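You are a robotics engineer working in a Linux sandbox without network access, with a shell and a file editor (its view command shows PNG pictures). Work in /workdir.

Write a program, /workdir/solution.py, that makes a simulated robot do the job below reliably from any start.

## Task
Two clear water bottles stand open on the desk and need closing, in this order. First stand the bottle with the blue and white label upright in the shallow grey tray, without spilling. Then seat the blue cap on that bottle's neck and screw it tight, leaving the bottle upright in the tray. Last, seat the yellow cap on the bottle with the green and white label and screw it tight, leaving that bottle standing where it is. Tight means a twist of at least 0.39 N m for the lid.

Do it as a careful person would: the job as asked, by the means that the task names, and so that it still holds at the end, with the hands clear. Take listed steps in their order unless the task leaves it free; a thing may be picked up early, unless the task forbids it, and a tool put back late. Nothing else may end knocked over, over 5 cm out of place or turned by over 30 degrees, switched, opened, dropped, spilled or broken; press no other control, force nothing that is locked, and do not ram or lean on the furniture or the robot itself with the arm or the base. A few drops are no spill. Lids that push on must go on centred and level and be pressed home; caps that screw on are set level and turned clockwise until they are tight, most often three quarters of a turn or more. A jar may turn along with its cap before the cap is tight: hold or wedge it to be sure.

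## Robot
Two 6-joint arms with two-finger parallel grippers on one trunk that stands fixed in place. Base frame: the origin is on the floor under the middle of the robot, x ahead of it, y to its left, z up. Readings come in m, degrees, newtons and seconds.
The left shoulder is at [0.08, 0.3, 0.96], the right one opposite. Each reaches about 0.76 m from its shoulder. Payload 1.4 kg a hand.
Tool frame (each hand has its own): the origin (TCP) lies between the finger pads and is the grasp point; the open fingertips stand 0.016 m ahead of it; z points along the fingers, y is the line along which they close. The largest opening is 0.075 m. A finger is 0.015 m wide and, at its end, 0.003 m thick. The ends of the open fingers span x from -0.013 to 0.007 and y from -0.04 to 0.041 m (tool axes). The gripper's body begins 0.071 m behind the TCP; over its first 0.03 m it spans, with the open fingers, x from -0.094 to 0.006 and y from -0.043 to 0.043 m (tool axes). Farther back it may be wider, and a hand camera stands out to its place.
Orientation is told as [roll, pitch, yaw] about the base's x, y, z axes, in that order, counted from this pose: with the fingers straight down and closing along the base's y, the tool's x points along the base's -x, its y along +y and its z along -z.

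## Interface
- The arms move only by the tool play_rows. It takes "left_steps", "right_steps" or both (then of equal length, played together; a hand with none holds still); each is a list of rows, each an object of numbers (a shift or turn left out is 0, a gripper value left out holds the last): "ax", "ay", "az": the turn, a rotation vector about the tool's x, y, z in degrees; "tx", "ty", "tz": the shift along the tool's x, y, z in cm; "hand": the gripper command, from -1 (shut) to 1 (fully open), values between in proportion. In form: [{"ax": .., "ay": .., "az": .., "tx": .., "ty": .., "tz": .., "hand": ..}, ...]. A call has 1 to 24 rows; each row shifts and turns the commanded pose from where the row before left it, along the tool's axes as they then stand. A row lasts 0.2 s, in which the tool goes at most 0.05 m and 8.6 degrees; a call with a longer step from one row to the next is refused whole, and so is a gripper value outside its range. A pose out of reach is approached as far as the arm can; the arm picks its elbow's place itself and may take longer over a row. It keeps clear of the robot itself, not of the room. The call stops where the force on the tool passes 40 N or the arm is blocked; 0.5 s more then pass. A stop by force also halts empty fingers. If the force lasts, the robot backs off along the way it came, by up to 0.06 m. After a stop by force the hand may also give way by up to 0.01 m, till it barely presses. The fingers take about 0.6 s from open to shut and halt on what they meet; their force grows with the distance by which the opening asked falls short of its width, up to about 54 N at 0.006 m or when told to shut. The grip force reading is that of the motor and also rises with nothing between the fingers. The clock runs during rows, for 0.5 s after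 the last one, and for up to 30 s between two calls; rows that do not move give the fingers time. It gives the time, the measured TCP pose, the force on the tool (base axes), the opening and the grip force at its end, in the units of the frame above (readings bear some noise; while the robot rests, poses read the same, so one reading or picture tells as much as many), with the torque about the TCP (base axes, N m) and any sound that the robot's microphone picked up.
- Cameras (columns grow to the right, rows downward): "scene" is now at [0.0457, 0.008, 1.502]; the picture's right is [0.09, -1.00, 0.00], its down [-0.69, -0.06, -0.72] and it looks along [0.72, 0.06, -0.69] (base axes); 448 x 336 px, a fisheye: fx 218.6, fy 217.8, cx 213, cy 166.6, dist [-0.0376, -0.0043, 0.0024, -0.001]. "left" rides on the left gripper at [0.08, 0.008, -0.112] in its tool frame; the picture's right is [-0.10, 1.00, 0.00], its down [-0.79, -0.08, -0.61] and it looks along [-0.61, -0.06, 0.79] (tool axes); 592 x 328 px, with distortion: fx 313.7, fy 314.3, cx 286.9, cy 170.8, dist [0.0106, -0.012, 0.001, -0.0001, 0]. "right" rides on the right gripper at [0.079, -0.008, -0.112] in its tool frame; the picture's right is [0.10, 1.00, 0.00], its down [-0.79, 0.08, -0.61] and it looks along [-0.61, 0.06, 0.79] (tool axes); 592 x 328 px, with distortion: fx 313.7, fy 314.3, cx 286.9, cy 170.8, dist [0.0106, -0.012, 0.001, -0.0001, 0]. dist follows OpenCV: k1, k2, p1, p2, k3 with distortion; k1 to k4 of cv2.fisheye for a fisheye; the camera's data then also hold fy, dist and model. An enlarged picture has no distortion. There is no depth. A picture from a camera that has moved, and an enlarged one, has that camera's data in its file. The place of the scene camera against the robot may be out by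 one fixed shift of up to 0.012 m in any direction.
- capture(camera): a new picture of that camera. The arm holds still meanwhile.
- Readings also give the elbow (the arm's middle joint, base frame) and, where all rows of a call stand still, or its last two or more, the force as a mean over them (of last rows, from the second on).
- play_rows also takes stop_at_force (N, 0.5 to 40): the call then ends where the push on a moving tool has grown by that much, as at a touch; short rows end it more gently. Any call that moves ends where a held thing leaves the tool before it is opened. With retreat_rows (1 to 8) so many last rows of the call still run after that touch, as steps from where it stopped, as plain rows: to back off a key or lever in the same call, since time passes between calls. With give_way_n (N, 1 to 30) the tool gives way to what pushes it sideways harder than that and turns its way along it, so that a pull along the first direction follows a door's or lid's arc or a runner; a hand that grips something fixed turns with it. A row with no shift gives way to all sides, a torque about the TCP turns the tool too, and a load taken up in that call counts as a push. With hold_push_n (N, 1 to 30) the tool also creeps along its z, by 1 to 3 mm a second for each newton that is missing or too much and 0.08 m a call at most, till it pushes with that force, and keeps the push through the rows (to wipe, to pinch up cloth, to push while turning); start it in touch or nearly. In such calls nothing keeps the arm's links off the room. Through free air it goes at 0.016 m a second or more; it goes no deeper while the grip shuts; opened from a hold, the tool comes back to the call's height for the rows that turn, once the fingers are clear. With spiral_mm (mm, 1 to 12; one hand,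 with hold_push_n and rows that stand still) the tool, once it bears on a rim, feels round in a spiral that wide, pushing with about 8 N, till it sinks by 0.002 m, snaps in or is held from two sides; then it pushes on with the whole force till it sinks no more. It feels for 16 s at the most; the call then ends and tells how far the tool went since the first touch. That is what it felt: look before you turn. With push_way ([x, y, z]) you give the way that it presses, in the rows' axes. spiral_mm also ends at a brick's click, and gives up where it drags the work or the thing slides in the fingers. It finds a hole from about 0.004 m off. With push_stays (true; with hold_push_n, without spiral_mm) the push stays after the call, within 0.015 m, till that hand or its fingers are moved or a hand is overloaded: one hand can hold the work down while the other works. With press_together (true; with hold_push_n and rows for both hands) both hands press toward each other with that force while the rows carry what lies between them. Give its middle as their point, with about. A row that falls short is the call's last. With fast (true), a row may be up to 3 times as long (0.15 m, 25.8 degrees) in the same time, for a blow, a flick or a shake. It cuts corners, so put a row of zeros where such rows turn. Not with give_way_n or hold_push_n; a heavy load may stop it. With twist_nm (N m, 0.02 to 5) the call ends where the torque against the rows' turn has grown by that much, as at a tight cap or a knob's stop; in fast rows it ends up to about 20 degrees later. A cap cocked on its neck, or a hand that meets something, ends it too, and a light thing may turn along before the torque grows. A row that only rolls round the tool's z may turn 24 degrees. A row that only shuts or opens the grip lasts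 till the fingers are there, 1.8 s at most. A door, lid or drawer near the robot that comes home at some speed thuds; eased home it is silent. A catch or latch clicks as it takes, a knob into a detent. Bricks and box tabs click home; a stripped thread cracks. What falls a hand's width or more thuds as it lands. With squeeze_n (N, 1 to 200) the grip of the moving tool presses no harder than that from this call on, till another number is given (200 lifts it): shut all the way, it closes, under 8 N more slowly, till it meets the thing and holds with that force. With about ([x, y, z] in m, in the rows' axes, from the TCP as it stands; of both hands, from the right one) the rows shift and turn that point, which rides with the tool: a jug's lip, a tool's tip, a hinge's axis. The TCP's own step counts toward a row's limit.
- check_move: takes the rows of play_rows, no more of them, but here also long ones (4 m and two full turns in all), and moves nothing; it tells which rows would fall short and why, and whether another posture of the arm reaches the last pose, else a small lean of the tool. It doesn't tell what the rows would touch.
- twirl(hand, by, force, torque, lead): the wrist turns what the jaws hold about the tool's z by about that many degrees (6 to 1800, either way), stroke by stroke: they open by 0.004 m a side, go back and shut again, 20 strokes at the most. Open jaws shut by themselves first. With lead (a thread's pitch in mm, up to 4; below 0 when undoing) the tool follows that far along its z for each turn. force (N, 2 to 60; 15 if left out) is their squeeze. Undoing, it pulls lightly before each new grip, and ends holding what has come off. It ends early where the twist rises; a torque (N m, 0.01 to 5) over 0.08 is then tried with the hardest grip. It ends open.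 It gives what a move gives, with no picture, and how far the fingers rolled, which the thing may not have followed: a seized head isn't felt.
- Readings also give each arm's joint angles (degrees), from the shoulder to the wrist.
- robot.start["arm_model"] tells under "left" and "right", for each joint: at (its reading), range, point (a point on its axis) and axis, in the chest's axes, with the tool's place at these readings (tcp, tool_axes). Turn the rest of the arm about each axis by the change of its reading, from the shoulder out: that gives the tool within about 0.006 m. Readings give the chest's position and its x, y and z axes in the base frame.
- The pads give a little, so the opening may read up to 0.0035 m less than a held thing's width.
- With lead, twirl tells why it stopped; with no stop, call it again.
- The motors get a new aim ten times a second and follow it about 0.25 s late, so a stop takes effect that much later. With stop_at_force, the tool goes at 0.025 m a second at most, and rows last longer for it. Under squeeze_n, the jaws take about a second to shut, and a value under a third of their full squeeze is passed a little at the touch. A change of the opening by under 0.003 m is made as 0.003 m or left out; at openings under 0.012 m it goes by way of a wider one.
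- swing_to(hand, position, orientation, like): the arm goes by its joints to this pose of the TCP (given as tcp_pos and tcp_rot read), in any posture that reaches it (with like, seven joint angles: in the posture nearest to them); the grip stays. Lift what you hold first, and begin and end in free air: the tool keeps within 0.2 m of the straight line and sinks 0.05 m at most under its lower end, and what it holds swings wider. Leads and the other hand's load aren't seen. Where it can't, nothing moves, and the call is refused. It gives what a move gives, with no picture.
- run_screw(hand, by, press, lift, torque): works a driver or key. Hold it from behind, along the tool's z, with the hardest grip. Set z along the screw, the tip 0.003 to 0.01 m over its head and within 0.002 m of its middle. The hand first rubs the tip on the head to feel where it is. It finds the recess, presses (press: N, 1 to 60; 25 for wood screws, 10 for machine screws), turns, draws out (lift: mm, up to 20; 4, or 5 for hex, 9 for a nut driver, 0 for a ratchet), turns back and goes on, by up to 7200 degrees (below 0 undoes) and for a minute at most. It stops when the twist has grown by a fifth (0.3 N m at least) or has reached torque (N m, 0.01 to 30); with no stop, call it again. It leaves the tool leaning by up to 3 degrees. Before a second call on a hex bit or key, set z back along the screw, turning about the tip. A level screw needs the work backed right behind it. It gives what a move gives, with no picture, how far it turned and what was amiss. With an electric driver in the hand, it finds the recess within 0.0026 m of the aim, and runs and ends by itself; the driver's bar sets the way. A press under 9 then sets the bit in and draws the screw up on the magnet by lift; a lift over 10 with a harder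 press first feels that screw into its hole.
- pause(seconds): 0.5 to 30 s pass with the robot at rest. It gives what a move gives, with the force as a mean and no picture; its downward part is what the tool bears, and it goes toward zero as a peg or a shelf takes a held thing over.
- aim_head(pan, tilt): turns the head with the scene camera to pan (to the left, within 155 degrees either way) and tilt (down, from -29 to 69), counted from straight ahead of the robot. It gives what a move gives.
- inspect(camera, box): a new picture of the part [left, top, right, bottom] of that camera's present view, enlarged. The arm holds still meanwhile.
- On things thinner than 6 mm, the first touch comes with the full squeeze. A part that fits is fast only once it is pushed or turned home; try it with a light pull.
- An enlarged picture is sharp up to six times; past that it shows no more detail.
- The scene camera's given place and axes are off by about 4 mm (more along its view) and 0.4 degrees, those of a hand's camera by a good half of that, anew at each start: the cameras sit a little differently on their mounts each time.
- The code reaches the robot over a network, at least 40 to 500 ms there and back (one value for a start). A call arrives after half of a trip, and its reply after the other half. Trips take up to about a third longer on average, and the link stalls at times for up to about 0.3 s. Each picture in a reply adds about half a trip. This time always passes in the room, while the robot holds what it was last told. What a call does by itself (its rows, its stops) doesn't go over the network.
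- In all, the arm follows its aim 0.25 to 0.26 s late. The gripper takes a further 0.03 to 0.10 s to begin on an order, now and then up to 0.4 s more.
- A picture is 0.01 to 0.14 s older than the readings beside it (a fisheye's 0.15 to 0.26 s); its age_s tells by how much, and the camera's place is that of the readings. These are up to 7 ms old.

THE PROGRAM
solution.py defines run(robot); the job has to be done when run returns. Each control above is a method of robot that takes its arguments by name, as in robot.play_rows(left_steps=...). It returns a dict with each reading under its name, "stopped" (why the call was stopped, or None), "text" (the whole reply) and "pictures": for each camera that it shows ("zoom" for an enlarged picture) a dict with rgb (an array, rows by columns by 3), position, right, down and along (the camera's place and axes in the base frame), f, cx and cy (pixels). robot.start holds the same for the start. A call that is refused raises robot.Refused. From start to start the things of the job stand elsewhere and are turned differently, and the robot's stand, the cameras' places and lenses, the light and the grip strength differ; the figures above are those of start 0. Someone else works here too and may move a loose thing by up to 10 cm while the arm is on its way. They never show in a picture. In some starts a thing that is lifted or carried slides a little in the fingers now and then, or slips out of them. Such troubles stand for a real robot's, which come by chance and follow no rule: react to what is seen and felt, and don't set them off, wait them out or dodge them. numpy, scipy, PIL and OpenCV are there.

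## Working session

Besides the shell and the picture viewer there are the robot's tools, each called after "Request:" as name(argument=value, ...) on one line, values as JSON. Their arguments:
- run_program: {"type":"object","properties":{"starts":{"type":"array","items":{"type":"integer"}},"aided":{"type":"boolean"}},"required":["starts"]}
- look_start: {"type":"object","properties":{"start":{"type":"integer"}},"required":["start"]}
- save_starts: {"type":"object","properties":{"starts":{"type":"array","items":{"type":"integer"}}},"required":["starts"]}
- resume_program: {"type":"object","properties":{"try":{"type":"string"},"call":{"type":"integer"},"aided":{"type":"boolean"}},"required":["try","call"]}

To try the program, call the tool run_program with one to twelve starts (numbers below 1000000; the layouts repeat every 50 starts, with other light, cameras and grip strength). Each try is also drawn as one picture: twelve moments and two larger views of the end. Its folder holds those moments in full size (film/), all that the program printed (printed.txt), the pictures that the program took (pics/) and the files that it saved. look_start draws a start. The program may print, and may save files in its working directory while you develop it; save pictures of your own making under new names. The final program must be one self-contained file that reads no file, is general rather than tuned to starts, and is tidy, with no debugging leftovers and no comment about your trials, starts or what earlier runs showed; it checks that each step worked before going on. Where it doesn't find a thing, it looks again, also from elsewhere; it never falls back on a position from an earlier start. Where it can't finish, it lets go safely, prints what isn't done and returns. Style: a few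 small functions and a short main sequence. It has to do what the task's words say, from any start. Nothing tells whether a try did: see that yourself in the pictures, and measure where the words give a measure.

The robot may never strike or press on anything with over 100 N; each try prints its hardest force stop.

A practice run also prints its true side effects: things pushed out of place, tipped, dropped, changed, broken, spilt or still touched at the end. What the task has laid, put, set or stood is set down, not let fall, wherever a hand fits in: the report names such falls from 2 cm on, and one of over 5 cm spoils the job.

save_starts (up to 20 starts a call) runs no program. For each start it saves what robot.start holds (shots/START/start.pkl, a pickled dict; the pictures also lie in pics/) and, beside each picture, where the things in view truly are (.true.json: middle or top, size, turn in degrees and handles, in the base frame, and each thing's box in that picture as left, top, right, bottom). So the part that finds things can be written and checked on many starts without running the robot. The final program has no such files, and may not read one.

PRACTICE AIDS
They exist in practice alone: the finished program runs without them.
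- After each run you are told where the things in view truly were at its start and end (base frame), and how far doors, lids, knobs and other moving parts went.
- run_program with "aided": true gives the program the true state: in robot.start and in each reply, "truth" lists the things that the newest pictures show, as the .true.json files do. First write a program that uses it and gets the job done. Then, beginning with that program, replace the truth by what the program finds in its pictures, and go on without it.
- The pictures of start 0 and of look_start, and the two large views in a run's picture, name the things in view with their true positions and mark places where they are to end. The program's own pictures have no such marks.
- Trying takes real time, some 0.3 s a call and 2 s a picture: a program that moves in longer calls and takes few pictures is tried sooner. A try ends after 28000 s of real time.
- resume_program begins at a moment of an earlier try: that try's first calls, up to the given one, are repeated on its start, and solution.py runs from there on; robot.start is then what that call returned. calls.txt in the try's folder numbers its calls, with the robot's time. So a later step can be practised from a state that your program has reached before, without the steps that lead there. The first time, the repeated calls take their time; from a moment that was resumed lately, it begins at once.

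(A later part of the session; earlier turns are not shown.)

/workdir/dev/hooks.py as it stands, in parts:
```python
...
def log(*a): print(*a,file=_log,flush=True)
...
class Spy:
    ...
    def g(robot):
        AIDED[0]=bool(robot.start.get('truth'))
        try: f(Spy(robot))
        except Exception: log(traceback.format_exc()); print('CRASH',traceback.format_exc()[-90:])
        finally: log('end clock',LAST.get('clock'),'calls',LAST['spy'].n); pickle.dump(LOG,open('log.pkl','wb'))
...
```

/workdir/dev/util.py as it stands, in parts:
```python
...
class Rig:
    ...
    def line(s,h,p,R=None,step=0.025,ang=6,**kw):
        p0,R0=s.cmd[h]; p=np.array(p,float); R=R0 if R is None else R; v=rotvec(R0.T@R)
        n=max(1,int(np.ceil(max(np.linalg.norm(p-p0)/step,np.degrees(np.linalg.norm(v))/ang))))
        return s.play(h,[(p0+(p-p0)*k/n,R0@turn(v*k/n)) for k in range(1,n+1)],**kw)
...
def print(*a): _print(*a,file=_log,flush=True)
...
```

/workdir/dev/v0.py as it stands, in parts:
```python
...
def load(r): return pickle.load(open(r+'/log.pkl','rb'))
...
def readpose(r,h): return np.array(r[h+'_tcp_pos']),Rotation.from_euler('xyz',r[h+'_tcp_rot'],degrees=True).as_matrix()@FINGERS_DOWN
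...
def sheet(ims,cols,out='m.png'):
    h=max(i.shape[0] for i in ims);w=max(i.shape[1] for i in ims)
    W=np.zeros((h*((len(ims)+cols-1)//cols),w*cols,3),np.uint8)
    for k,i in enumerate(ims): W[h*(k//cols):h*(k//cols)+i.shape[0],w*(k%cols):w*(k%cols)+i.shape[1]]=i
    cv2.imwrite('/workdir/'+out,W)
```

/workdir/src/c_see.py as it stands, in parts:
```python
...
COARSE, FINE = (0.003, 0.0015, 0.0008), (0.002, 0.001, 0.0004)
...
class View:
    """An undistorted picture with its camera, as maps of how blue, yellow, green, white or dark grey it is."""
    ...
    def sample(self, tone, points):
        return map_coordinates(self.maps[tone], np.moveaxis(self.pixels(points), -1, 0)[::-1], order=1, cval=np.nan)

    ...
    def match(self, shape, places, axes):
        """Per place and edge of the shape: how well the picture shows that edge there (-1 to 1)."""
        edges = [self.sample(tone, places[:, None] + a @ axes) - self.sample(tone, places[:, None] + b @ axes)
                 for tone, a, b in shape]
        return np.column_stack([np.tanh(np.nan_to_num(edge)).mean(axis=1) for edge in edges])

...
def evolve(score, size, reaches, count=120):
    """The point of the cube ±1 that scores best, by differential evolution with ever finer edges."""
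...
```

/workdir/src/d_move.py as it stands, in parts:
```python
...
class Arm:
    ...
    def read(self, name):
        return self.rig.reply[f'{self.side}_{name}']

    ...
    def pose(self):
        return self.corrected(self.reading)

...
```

View /workdir/runs/027_start8/film.png

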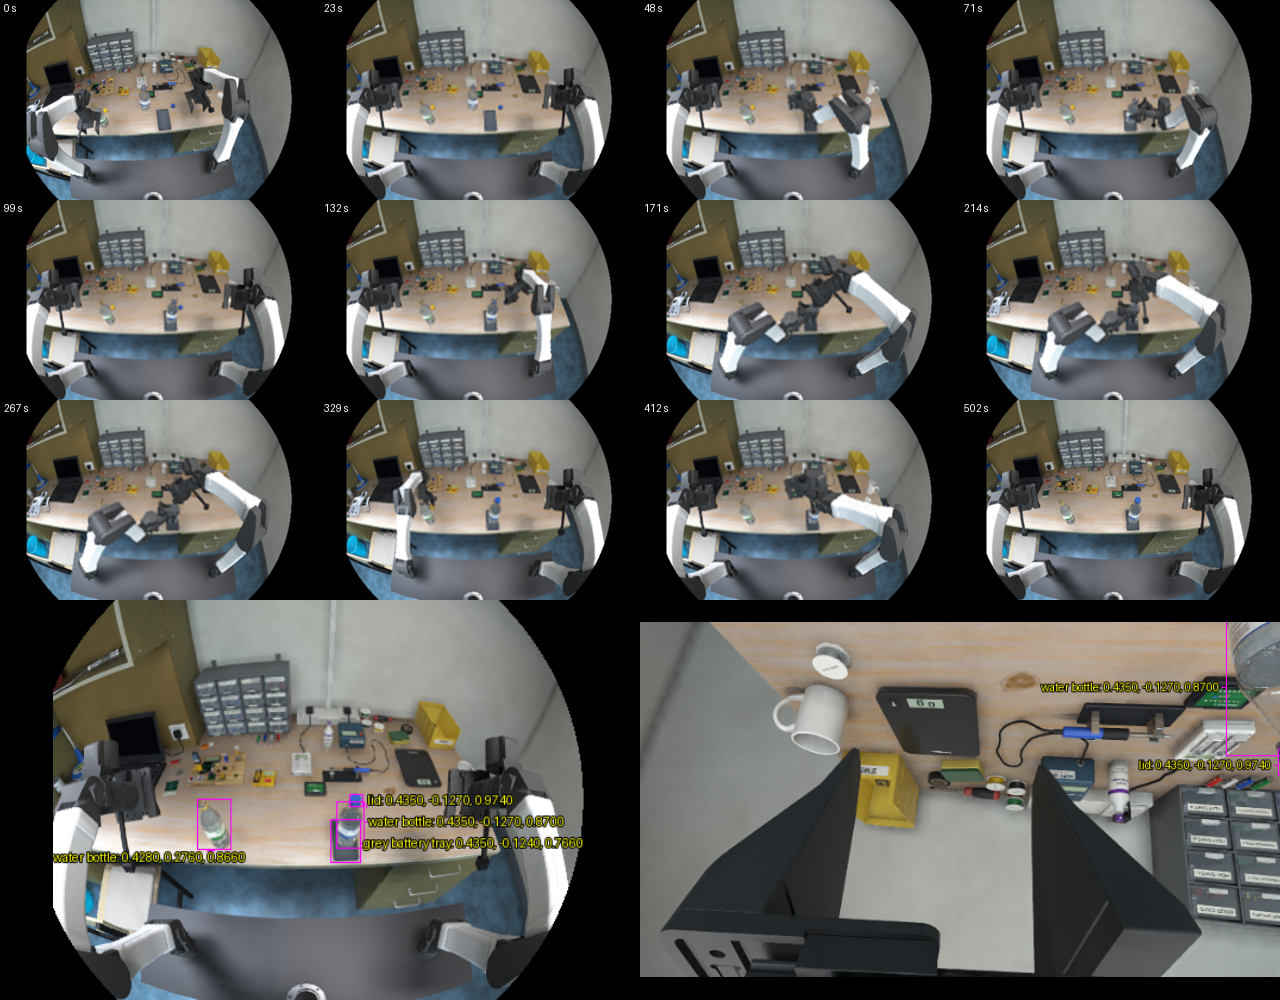

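```bash
cd /workdir && cat dev/pick.py; python3 - <<'E'
import pickle,numpy as np
L=pickle.load(open('/workdir/runs/027_start8/log.pkl','rb'))
for e in L:
    if 243<e['n']<262: print(e['n'],e['tag'],e['cam'],[(t['name'],t.get('centre'),t.get('tilt')) for t in e['truth'] or [] if t['name']=='lid'])
L=pickle.load(open('/workdir/runs/027_start6/log.pkl','rb'))
for e in L:
    if 325<e['n']<420: print(e['n'],e['tag'],e['cam'],[(t['name'],t.get('centre'),t.get('tilt')) for t in e['truth'] or [] if t['name']=='lid'],e['read']['left_gripper_width'])
E
```

```text
# usage: pick.py run:idx,idx ... -> m.png
exec(open('/workdir/dev/v0.py').read())
ims=[]; W=400
for a in sys.argv[1:]:
    if a.isdigit(): W=int(a); continue
    r,ns=a.split(':'); L=load(glob.glob('/workdir/runs/'+r)[0])
    for n in ns.split(','):
        e=[e for e in L if e['n']==int(n)][0]; im=e['pic']['rgb'][:,:,::-1]; im=cv2.resize(im,None,fx=W/im.shape[1],fy=W/im.shape[1],interpolation=cv2.INTER_AREA)
        cv2.putText(im,f'{r[-7:]}:{n}',(3,14),0,.45,(0,255,255),1); ims.append(im)
sheet(ims,min(len(ims),1600//W))
254 survey/overview/zoom scene [('lid', [0.435, -0.127, 0.974], 0)]
255 survey/overview/zoom scene [('lid', [0.435, -0.127, 0.974], 0)]
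256 survey/overview/zoom scene []
257 search/find_bottle/zoom scene [('lid', [0.435, -0.127, 0.974], 0)]
258 search/find_bottle/zoom scene []
259 survey/find_cap/zoom scene []
260 survey/overview/zoom scene [('lid', [0.435, -0.127, 0.974], 0)]
261 survey/overview/zoom scene [('lid', [0.435, -0.127, 0.974], 0)]
329 align/see/zoom left [('lid', [0.48, 0.18, 0.766], 0), ('lid', [0.385, -0.218, 0.974], 0)] 0.0455
332 align/see/zoom left [('lid', [0.48, 0.18, 0.766], 0), ('lid', [0.385, -0.218, 0.974], 0)] 0.0455
339 grip_cap/see/zoom left [('lid', [0.48, 0.18, 0.766], 0), ('lid', [0.385, -0.218, 0.974], 0)] 0.0455
346 survey/overview/zoom scene [('lid', [0.385, -0.218, 0.974], 0), ('lid', [0.477, 0.166, 0.766], 0)] 0.0522
347 survey/overview/zoom scene [('lid', [0.385, -0.218, 0.974], 0), ('lid', [0.477, 0.166, 0.766], 0)] 0.0522
348 survey/overview/zoom scene [('lid', [0.385, -0.218, 0.974], 0), ('lid', [0.477, 0.166, 0.766], 0)] 0.0522
349 search/find_bottle/zoom scene [('lid', [0.385, -0.218, 0.974], 0), ('lid', [0.477, 0.166, 0.766], 0)] 0.0522
350 search/find_bottle/zoom scene [('lid', [0.385, -0.218, 0.974], 0), ('lid', [0.477, 0.166, 0.766], 0)] 0.0522
351 survey/find_cap/zoom scene [('lid', [0.385, -0.218, 0.974], 0), ('lid', [0.477, 0.166, 0.766], 0)] 0.0522
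352 survey/find_cap/zoom scene [('lid', [0.385, -0.218, 0.974], 0), ('lid', [0.477, 0.166, 0.766], 0)] 0.0522
353 survey/find_cap/zoom scene [('lid', [0.385, -0.218, 0.974], 0), ('lid', [0.477, 0.166, 0.766], 0)] 0.0522
354 search/find_cap/zoom scene [('lid', [0.385, -0.218, 0.974], 0), ('lid', [0.477, 0.166, 0.766], 0)] 0.0522
355 search/find_cap/zoom scene [('lid', [0.385, -0.218, 0.974], 0), ('lid', [0.477, 0.166, 0.766], 0)] 0.0522
356 search/find_cap/zoom scene [('lid', [0.385, -0.218, 0.974], 0), ('lid', [0.477, 0.166, 0.766], 0)] 0.0522
359 align/see/zoom left [('lid', [0.385, -0.218, 0.974], 0), ('lid', [0.477, 0.166, 0.766], 0)] 0.0522
360 look_from/overview/zoom left [('lid', [0.385, -0.218, 0.974], 0), ('lid', [0.477, 0.166, 0.766], 0)] 0.0522
361 look_from/overview/zoom left [('lid', [0.385, -0.218, 0.974], 0), ('lid', [0.477, 0.166, 0.766], 0)] 0.0522
362 look_from/overview/zoom left [('lid', [0.385, -0.218, 0.974], 0), ('lid', [0.477, 0.166, 0.766], 0)] 0.0522
363 look_from/find_cap/zoom left [('lid', [0.385, -0.218, 0.974], 0), ('lid', [0.477, 0.166, 0.766], 0)] 0.0522
369 align/see/zoom left [('lid', [0.477, 0.166, 0.766], 0), ('lid', [0.385, -0.218, 0.974], 0)] 0.0462
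371 align/see/zoom left [('lid', [0.477, 0.166, 0.766], 0), ('lid', [0.385, -0.218, 0.974], 0)] 0.0462
376 grip_cap/see/zoom left [('lid', [0.477, 0.166, 0.766], 0), ('lid', [0.385, -0.218, 0.974], 0)] 0.0462
383 survey/overview/zoom scene [('lid', [0.385, -0.218, 0.974], 0), ('lid', [0.477, 0.166, 0.766], 0)] 0.0525
384 survey/overview/zoom scene [('lid', [0.385, -0.218, 0.974], 0), ('lid', [0.477, 0.166, 0.766], 0)] 0.0525
385 survey/overview/zoom scene [('lid', [0.385, -0.218, 0.974], 0), ('lid', [0.477, 0.166, 0.766], 0)] 0.0525
386 search/find_bottle/zoom scene [('lid', [0.385, -0.218, 0.974], 0), ('lid', [0.477, 0.166, 0.766], 0)] 0.0525
387 search/find_bottle/zoom scene [('lid', [0.385, -0.218, 0.974], 0), ('lid', [0.477, 0.166, 0.766], 0)] 0.0525
388 survey/find_cap/zoom scene [('lid', [0.385, -0.218, 0.974], 0), ('lid', [0.477, 0.166, 0.766], 0)] 0.0525
389 survey/find_cap/zoom scene [('lid', [0.385, -0.218, 0.974], 0), ('lid', [0.477, 0.166, 0.766], 0)] 0.0525
390 survey/find_cap/zoom scene [('lid', [0.385, -0.218, 0.974], 0), ('lid', [0.477, 0.166, 0.766], 0)] 0.0525
391 search/find_cap/zoom scene [('lid', [0.385, -0.218, 0.974], 0), ('lid', [0.477, 0.166, 0.766], 0)] 0.0525
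392 search/find_cap/zoom scene [('lid', [0.385, -0.218, 0.974], 0), ('lid', [0.477, 0.166, 0.766], 0)] 0.0525
393 search/find_cap/zoom scene [('lid', [0.385, -0.218, 0.974], 0), ('lid', [0.477, 0.166, 0.766], 0)] 0.0525
396 align/see/zoom left [('lid', [0.385, -0.218, 0.974], 0), ('lid', [0.477, 0.166, 0.766], 0)] 0.0525
397 look_from/overview/zoom left [('lid', [0.385, -0.218, 0.974], 0), ('lid', [0.477, 0.166, 0.766], 0)] 0.0525
398 look_from/overview/zoom left [('lid', [0.385, -0.218, 0.974], 0), ('lid', [0.477, 0.166, 0.766], 0)] 0.0525
399 look_from/overview/zoom left [('lid', [0.385, -0.218, 0.974], 0), ('lid', [0.477, 0.166, 0.766], 0)] 0.0525
400 look_from/find_cap/zoom left [('lid', [0.385, -0.218, 0.974], 0), ('lid', [0.477, 0.166, 0.766], 0)] 0.0525
406 align/see/zoom left [('lid', [0.477, 0.166, 0.766], 0), ('lid', [0.385, -0.218, 0.974], 0)] 0.0465
412 align/see/zoom left [('lid', [0.477, 0.166, 0.766], 0), ('lid', [0.385, -0.218, 0.974], 0)] 0.0465
417 grip_cap/see/zoom left [('lid', [0.477, 0.166, 0.766], 0), ('lid', [0.385, -0.218, 0.974], 0)] 0.0465
```

```bash
cd /workdir && python3 dev/pick.py 027_start8:256,259 027_start6:339,376,417,185 400; sed -n '339,345p;376,382p' runs/027_start6/calls.txt; grep -n "\[34[0-5]\]\|\[37[7-9]\]\|\[38[0-2]\]" runs/027_start6/log.txt; ls runs/027_start6/film
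```

```text
339 602.9 s inspect
340 604.6 s play_rows
341 606.1 s play_rows
342 607.5 s play_rows
343 613.5 s play_rows
344 616.6 s play_rows
345 617.7 s swing_to
376 660.6 s inspect
377 662.5 s play_rows
378 663.9 s play_rows
379 665.4 s play_rows
380 671.3 s play_rows
381 673.6 s play_rows
382 674.6 s swing_to
00_0s.png
01_36s.png
02_71s.png
03_114s.png
04_168s.png
05_237s.png
06_330s.png
07_465s.png
08_638s.png
09_745s.png
10_876s.png
11_973s.png
```

View /workdir/m.png

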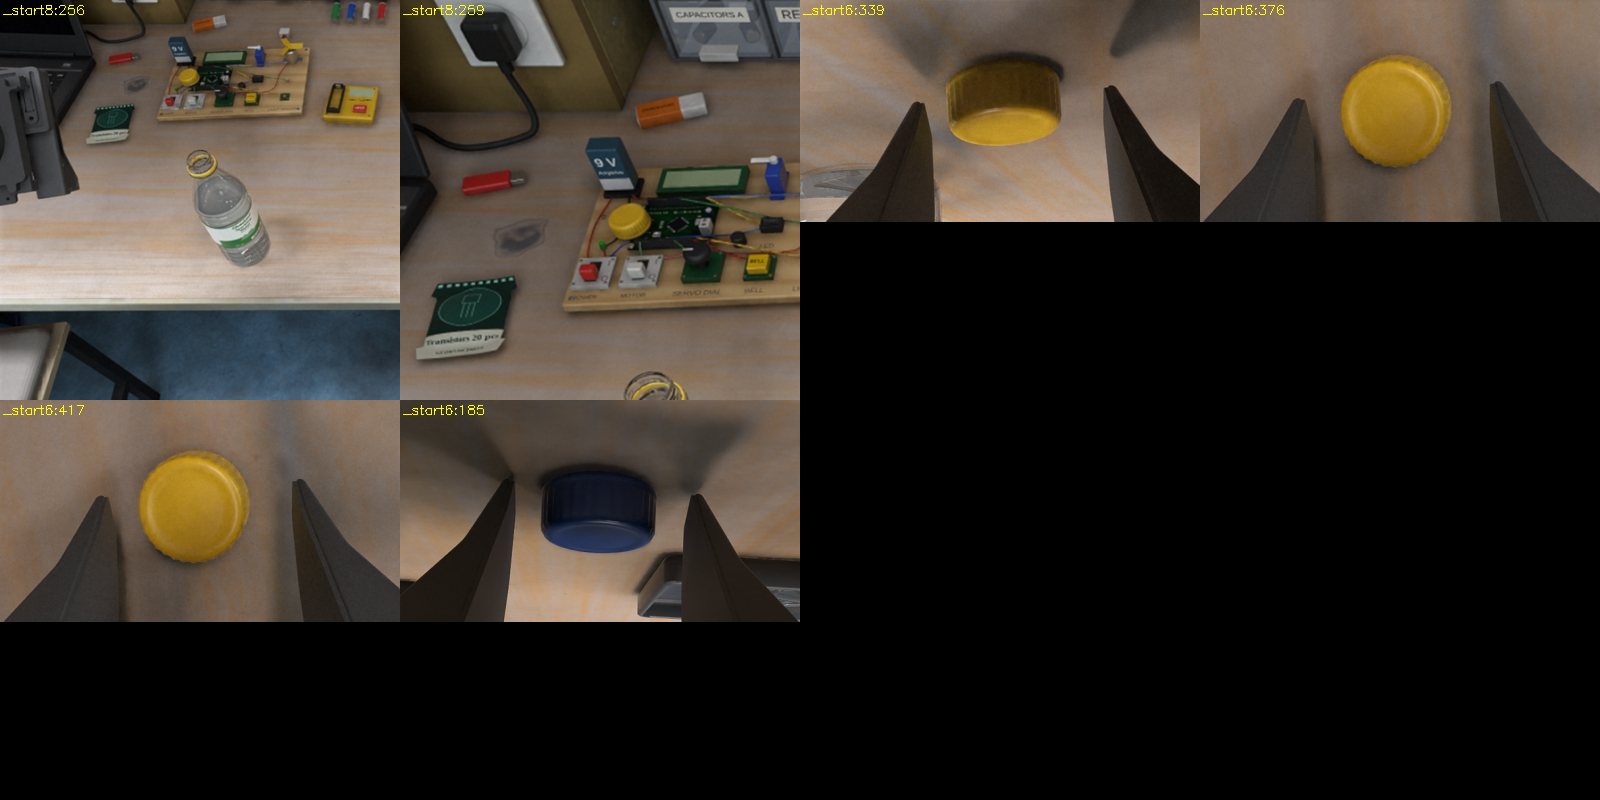

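```bash
cd /workdir && cat dev/v0.py; python3 - <<'E'
import cv2,numpy as np
ims=[cv2.resize(cv2.imread(f'shots/{s}/pics/000_{c}.png'),(400,222)) for s in range(0,20,2) for c in ('left','right')]
cv2.imwrite('m.png',np.vstack([np.hstack(ims[i:i+4]) for i in range(0,20,4)]))
E
```

```text
import pickle,glob,sys,time
from functools import partial
from scipy.optimize import minimize
sys.path.insert(0,'/workdir/dev')
for f in sorted(glob.glob('/workdir/src/[a-z]_*.py')): exec(open(f).read())
np.set_printoptions(precision=4,suppress=True,linewidth=200)
def load(r): return pickle.load(open(r+'/log.pkl','rb'))
def tagged(L,t): return [e for e in L if e['tag']==t]
def truefoot(e,k): return np.r_[sorted([t['centre'][:2] for t in e['truth'] if t['name']=='water bottle'],key=lambda p:p[1])[k],DESK]
def near(e,name,p): return min([t for t in e['truth'] if t['name']==name and 'centre' in t],key=lambda t:np.linalg.norm(np.array(t['centre'])-p))
def readpose(r,h): return np.array(r[h+'_tcp_pos']),Rotation.from_euler('xyz',r[h+'_tcp_rot'],degrees=True).as_matrix()@FINGERS_DOWN
def draw(pic,items,sc=1):
    view=View(pic); im=cv2.resize(pic['rgb'][:,:,::-1],None,fx=sc,fy=sc,interpolation=cv2.INTER_CUBIC)
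    for shape,p,up in items:
        s=unit(np.cross(up,view.position-p)); F=np.array([np.cross(s,up),s,up])
        for _,a,b in shape:
            for q in view.pixels(p+(a+b)/2@F): cv2.circle(im,tuple(np.round((q+.5)*sc-.5).astype(int).tolist()),1,(0,0,255),-1)
    return im
def crop(im,c,w,h):
    im=cv2.copyMakeBorder(im,h,h,w,w,0); x,y=np.clip(np.round(c).astype(int),0,[im.shape[1]-2*w,im.shape[0]-2*h]); return im[y+h//2:y+h//2+h,x+w//2:x+w//2+w]
def sheet(ims,cols,out='m.png'):
    h=max(i.shape[0] for i in ims);w=max(i.shape[1] for i in ims)
    W=np.zeros((h*((len(ims)+cols-1)//cols),w*cols,3),np.uint8)
    for k,i in enumerate(ims): W[h*(k//cols):h*(k//cols)+i.shape[0],w*(k%cols):w*(k%cols)+i.shape[1]]=i
    cv2.imwrite('/workdir/'+out,W)
```

View /workdir/m.png

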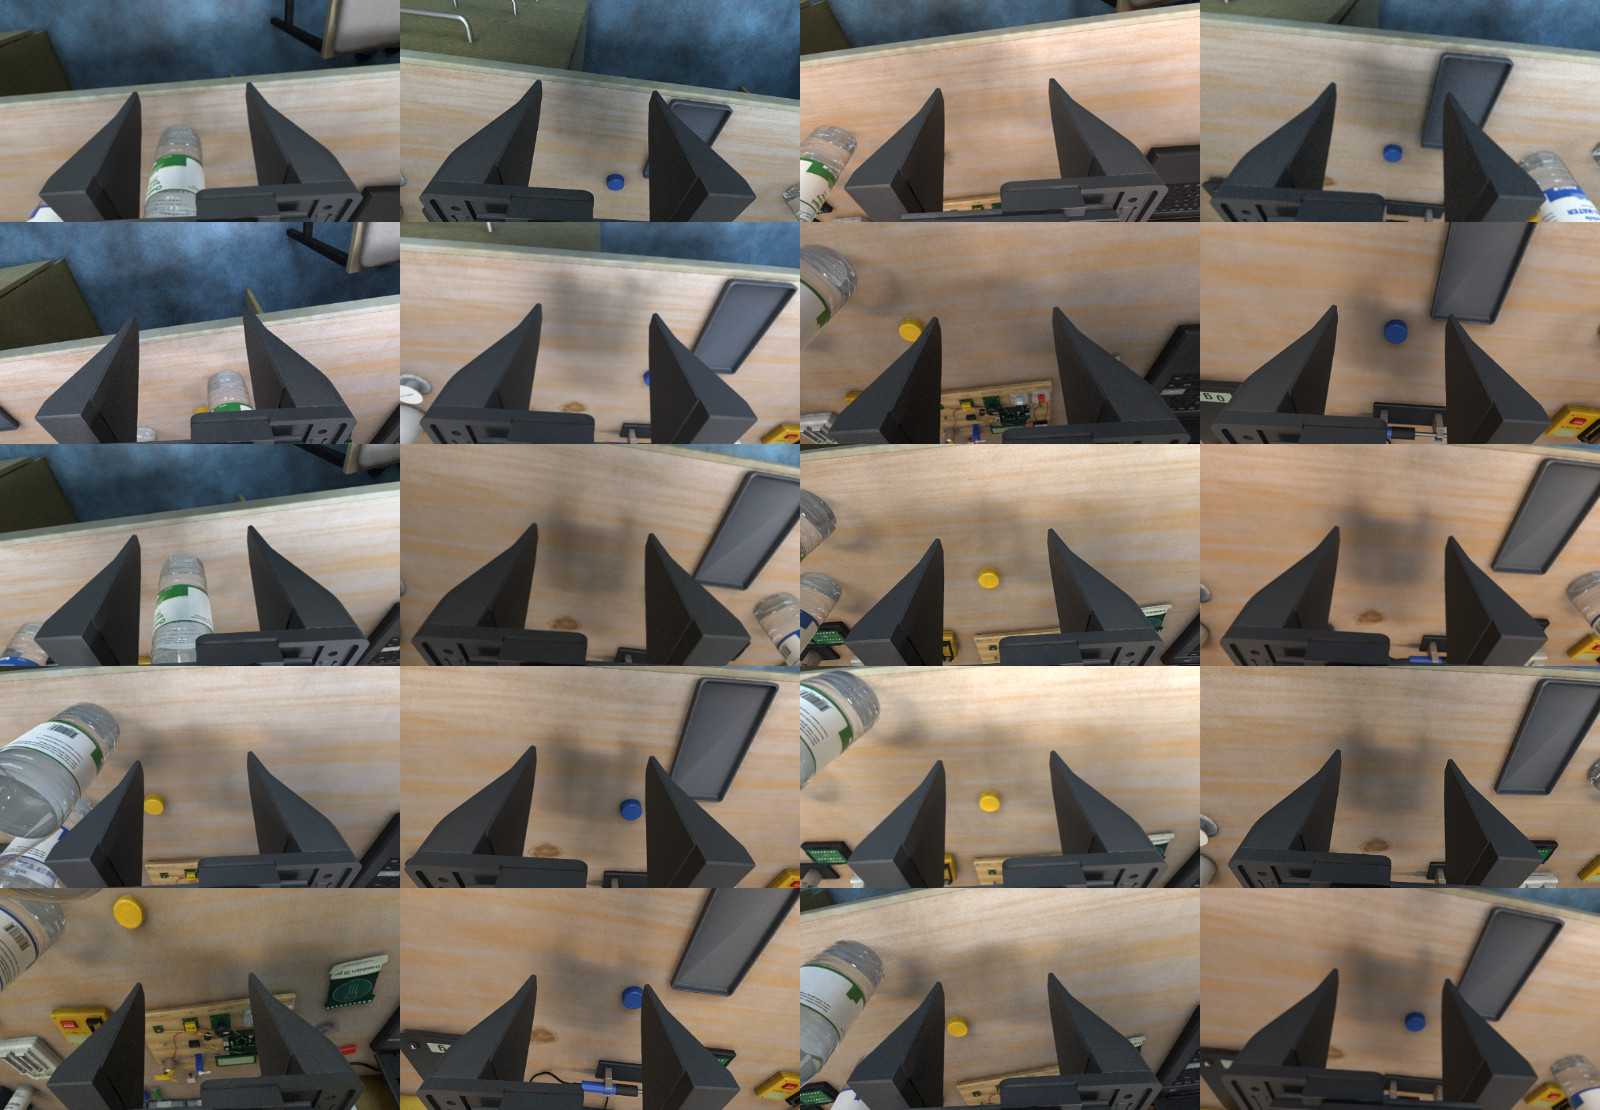

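```bash
cd /workdir && cat > dev/f1.py <<'E'
exec(open('/workdir/dev/v0.py').read())
# rectify onto the plane x=.007 of the tool; rows: z, columns: y
ys=np.arange(-.075,.075,.0002); zs=np.arange(.04,-.05,-.0002)
P=np.stack(np.broadcast_arrays(.007,ys[None,:],zs[:,None]),-1)
out={}
for side in('left','right'):
    acc=[]
    for s in range(30):
        d=pickle.load(open(f'shots/{s}/start.pkl','rb')); v=View(d['pictures'][side]); p,ax=readpose(d,side)
        im=np.nan_to_num(v.sample('white',p+P@ax.T),nan=5); acc.append(im)
        if s<2: print(side,mm_((v.position-p)@ax) if 0 else ((v.position-p)@ax).round(4),d[side+'_gripper_width'],v.f)
    out[side]=np.array(acc)
np.save('/tmp/rect.npy',np.array([out['left'],out['right']]))
ims=[]
for side in out:
    m=np.median(out[side],0); m=np.clip((m-m.min())/(m.max()-m.min())*255,0,255).astype(np.uint8); m=cv2.cvtColor(m,cv2.COLOR_GRAY2BGR)
    for y in np.arange(-.07,.071,.01): cv2.line(m,(int(round((y+.075)/.0002)),0),(int(round((y+.075)/.0002)),450),(0,120,0),1)
    for z in np.arange(-.04,.041,.01): cv2.line(m,(0,int(round((.04-z)/.0002))),(750,int(round((.04-z)/.0002))),(0,0,200) if abs(z)<1e-6 else (0,120,0),1)
    ims.append(m)
sheet(ims,2)
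E
python3 dev/f1.py
```

```text
left [ 0.0796  0.0074 -0.112 ] 0.075 313.7
left [ 0.0791  0.0081 -0.112 ] 0.075 313.7
right [ 0.079  -0.0079 -0.1116] 0.075 313.7
right [ 0.0798 -0.0078 -0.1116] 0.075 313.7
```

View /workdir/m.png

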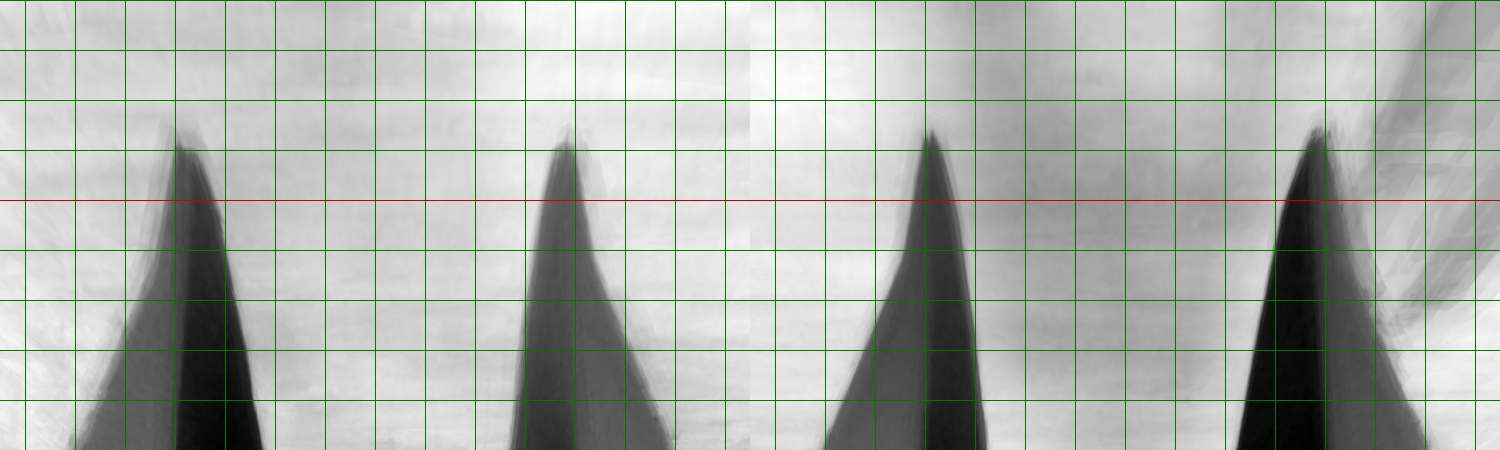

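```bash
cd /workdir && cat > dev/f2.py <<'E'
exec(open('/workdir/dev/v0.py').read())
from scipy.optimize import least_squares
D=[]
for s in range(30):
    d=pickle.load(open(f'shots/{s}/start.pkl','rb'))
    for side in('left','right'): D.append((s,side,View(d['pictures'][side]),readpose(d,side)))
INNER=np.array([(.003,.0375,.016),(-.006,.0375,.016),(-.024,.0375,-.012)])
OUTER=np.array([(.007,.040,.011),(.007,.0435,-.010),(.007,.055,-.038)])
def lines(I,O):
    return [(np.vstack([np.linspace(a,b,6) for a,b in zip(c,c[1:])])*[1,s,1],np.array([0,o*s,0.])) for c,o in((I,-1),(O,1)) for s in(-1,1)]
def shape(I,O,reach): return [('white',l+reach*o,l-reach*o) for l,o in lines(I,O)]
def fitf(v,pose,I,O):
    box=v.box(pose[0],.016,.009)
    poses=lambda x:(pose[0]+x@box,pose[1].T)
    x=evolve(lambda x,r:v.match(shape(I,O,r),*poses(x)).mean(1),3,FINE)
    return x@box@pose[1],v.match(shape(I,O,FINE[-1]),*poses(x[None]))[0]
def offsets(v,pose,sh,I,O):
    t=np.linspace(-.0015,.0015,31); res=[]
    for l,o in lines(I,O):
        P=pose[0]+(sh+l[:,None]+t[None,:,None]*o)@pose[1].T
        w=np.exp(v.sample('white',P)/1.5); g=np.maximum(np.diff(w,axis=1),0)**2; tm=(t[1:]+t[:-1])/2
        res.append(np.where(w[:,-1]>1.5*w[:,0],(g*tm).sum(1)/(g.sum(1)+1e-9),np.nan))
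    return np.array(res)
if __name__=='__main__':
  for it in range(3):
    R=[fitf(v,p,INNER,OUTER) for _,_,v,p in D]; S=np.array([r[0] for r in R]); Q=np.array([r[1] for r in R])
    off=np.array([offsets(v,p,sh,INNER,OUTER) for (_,_,v,p),sh in zip(D,S)])
    m=np.nanmedian(off,0)*1000
    print('mean L',(S[0::2].mean(0)*1000).round(1),'R',(S[1::2].mean(0)*1000).round(1),'sd',(S.std(0)*1000).round(1),'q',Q.mean(0).round(2),Q.mean(1).min().round(2)); print(m.round(2))
    for C,rows,sg in((INNER,m[:2].mean(0),-1),(OUTER,m[2:].mean(0),1)):
        A=np.zeros((12,3)); u=np.linspace(0,1,6); A[:6,0]=1-u;A[:6,1]=u;A[6:,1]=1-u;A[6:,2]=u
        C[:,1]+=sg*np.linalg.lstsq(A,rows,rcond=None)[0]/1000
    INNER+=S.mean(0)*[1,0,1]; OUTER+=S.mean(0)*[1,0,1]
    print(INNER,OUTER)
  ax=np.array([[-.1,1,0],[-.79,0,-.61],[-.61,0,.79]])
  for (s,side,_,_),sh,q in zip(D,S,Q): print(s,side[0],(ax@sh*1000).round(1),q.round(2),end=' | ' if side=='left' else '\n')
E
time python3 dev/f2.py 2>&1 | grep -v Warn
```

```text
mean L [ 0.5 -0.3 -1.4] R [ 1.1 -0.2 -1.3] sd [1.9 1.6 2.5] q [0.48 0.5  0.41 0.4 ] 0.27
[[ 0.01  0.03  0.02  0.02 -0.   -0.18 -0.18  0.11  0.36  0.55  0.53  0.54]
 [ 0.09  0.09  0.08  0.1   0.05 -0.13 -0.13  0.17  0.41  0.6   0.61  0.56]
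 [ 0.2   0.25  0.27  0.32  0.37  0.41  0.41 -0.15 -0.1  -0.05 -0.05 -0.01]
 [ 0.14  0.21  0.28  0.32  0.39  0.44  0.44 -0.1  -0.07  0.01  0.06  0.12]]
[[ 0.0038  0.0374  0.0146]
 [-0.0052  0.0375  0.0146]
 [-0.0232  0.0368 -0.0134]] [[ 0.0078  0.0402  0.0096]
 [ 0.0078  0.0438 -0.0114]
 [ 0.0078  0.0549 -0.0394]]
mean L [-0.2 -0.3 -0.6] R [ 0.3 -0.3 -0.5] sd [1.9 1.6 2.5] q [0.54 0.56 0.43 0.41] 0.32
[[ 0.08  0.12  0.16  0.15  0.16 -0.06 -0.06  0.09  0.21  0.26  0.07 -0.08]
 [ 0.14  0.14  0.18  0.21  0.2   0.01  0.01  0.15  0.26  0.28  0.13 -0.04]
 [ 0.02  0.05  0.06  0.1   0.13  0.18  0.18 -0.22 -0.07  0.03  0.14  0.24]
 [-0.01  0.03  0.08  0.12  0.17  0.22  0.22 -0.14  0.01  0.15  0.29  0.37]]
[[ 0.0038  0.0373  0.0141]
 [-0.0052  0.0374  0.0141]
 [-0.0232  0.0367 -0.0139]] [[ 0.0078  0.0403  0.0091]
 [ 0.0078  0.0439 -0.0119]
 [ 0.0078  0.0551 -0.0399]]
mean L [-0.3 -0.3 -0.5] R [ 0.3 -0.3 -0.5] sd [1.9 1.6 2.4] q [0.54 0.56 0.43 0.41] 0.33
[[ 0.08  0.11  0.16  0.17  0.16 -0.06 -0.06  0.09  0.2   0.24  0.07 -0.06]
 [ 0.13  0.13  0.19  0.25  0.21  0.01  0.01  0.13  0.24  0.26  0.09 -0.08]
 [ 0.03  0.03  0.06  0.07  0.1   0.15  0.15 -0.2  -0.03  0.04  0.13  0.23]
 [ 0.02  0.04  0.09  0.11  0.15  0.2   0.2  -0.08  0.08  0.13  0.22  0.37]]
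[[ 0.0039  0.0371  0.0136]
 [-0.0051  0.0373  0.0136]
 [-0.0231  0.0366 -0.0144]] [[ 0.0079  0.0403  0.0086]
 [ 0.0079  0.0439 -0.0124]
 [ 0.0079  0.0553 -0.0404]]
0 l [-1.8  0.2 -1. ] [0.58 0.6  0.41 0.6 ] | 0 r [ 1.1 -0.5 -3.1] [0.67 0.69 0.69 0.37]
1 l [-0.5 -0.8  4.2] [0.56 0.5  0.32 0.45] | 1 r [ 1.2 -1.  -2.1] [0.44 0.64 0.48 0.25]
2 l [ 1.2 -3.3  0.2] [0.64 0.61 0.41 0.53] | 2 r [-2.3  1.  -3.6] [0.56 0.24 0.48 0.3 ]
3 l [-1.9  1.9 -1.4] [0.4  0.44 0.33 0.53] | 3 r [ 0.9  0.2 -1.1] [0.58 0.65 0.59 0.33]
4 l [-3.1  1.4 -0.6] [0.3  0.42 0.24 0.58] | 4 r [ 1.8  0.  -4.1] [0.51 0.63 0.55 0.4 ]
5 l [0.  0.9 4.9] [0.62 0.57 0.37 0.48] | 5 r [-1.6 -1.3  0.6] [0.5  0.66 0.47 0.27]
6 l [ 1.   3.  -9.5] [0.63 0.46 0.24 0.33] | 6 r [-1.4  0.8 -4.3] [0.68 0.53 0.54 0.42]
7 l [3.  1.3 1.1] [0.7  0.73 0.58 0.78] | 7 r [0.3 1.4 5.1] [0.36 0.6  0.46 0.43]
8 l [-1.6 -0.  -3.6] [0.63 0.67 0.51 0.71] | 8 r [-1.2 -0.9 -4.2] [0.5  0.61 0.5  0.4 ]
9 l [-3.4 -0.8  0.7] [0.4  0.44 0.31 0.29] | 9 r [-0.2 -0.2  1.6] [0.48 0.66 0.5  0.47]
10 l [-0.5  1.8  0.1] [0.62 0.55 0.4  0.48] | 10 r [-0.7  0.2 -1.5] [0.45 0.62 0.5  0.41]
11 l [-0.6 -0.6 -5.1] [0.5  0.44 0.27 0.37] | 11 r [ 1.1 -0.8  1.8] [0.53 0.67 0.55 0.47]
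12 l [-0.7  2.3  1. ] [0.51 0.54 0.29 0.5 ] | 12 r [-1.9 -0.5 -6.1] [0.62 0.66 0.55 0.34]
13 l [ 1.8 -0.9  1.2] [0.52 0.48 0.3  0.41] | 13 r [-0.2  1.1 -1.3] [0.64 0.66 0.57 0.5 ]
14 l [ 0.6  1.8 -0.4] [0.55 0.56 0.31 0.44] | 14 r [0.5 0.6 2. ] [0.51 0.7  0.55 0.52]
15 l [ 2.6  0.1 -0.8] [0.58 0.59 0.37 0.48] | 15 r [-0.7 -0.8 -0.4] [0.53 0.66 0.6  0.46]
16 l [0.9 2.2 1.3] [0.64 0.28 0.21 0.17] | 16 r [-2.1  3.   0.2] [0.61 0.39 0.52 0.47]
17 l [ 0.3 -2.2  2.5] [0.55 0.48 0.41 0.46] | 17 r [-2.4  0.4  1.6] [0.71 0.51 0.63 0.39]
18 l [-0.2  1.2  1.5] [0.54 0.56 0.33 0.47] | 18 r [-1.8 -0.5  1.2] [0.44 0.53 0.43 0.27]
19 l [-2.   0.  -1.7] [0.56 0.49 0.4  0.47] | 19 r [ 0.5 -2.7  2.3] [0.52 0.7  0.54 0.33]
20 l [ 2.  -0.5 -2.1] [0.52 0.61 0.43 0.56] | 20 r [-1.3  0.3  1.9] [0.55 0.36 0.57 0.36]
21 l [-0.8  1.4  2.8] [0.46 0.62 0.35 0.58] | 21 r [ 0.4  1.2 -1.4] [0.5  0.67 0.55 0.25]
22 l [-0.2  2.  -2.9] [0.59 0.53 0.34 0.47] | 22 r [ 1.  -0.6  0.8] [0.52 0.6  0.47 0.29]
23 l [-1.2 -0.6  1.2] [0.58 0.45 0.29 0.35] | 23 r [0.2 2.1 1. ] [0.44 0.5  0.37 0.19]
24 l [-4.3 -0.4  4.1] [0.55 0.55 0.4  0.54] | 24 r [1.3 0.8 1.7] [0.48 0.65 0.48 0.33]
25 l [0.1 0.1 1.7] [0.62 0.53 0.4  0.47] | 25 r [-2.   0.6 -0.5] [0.44 0.52 0.43 0.24]
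26 l [-2.  -0.8 -1.1] [0.7  0.47 0.37 0.29] | 26 r [ 1.9 -0.8 -4.1] [0.45 0.58 0.47 0.38]
27 l [ 0.4  2.3 -3.3] [0.49 0.46 0.26 0.35] | 27 r [-0.6  0.9  3.5] [0.58 0.66 0.51 0.24]
28 l [ 2.6  2.4 -3.2] [0.6  0.59 0.34 0.48] | 28 r [-1.2 -1.3 -1.9] [0.51 0.69 0.54 0.4 ]
29 l [ 1.4 -0.1  1.3] [0.38 0.4  0.32 0.36] | 29 r [ 0.3 -2.2 -2.8] [0.45 0.62 0.47 0.42]
real	0m51.059s
user	0m48.364s
sys	0m2.860s
```

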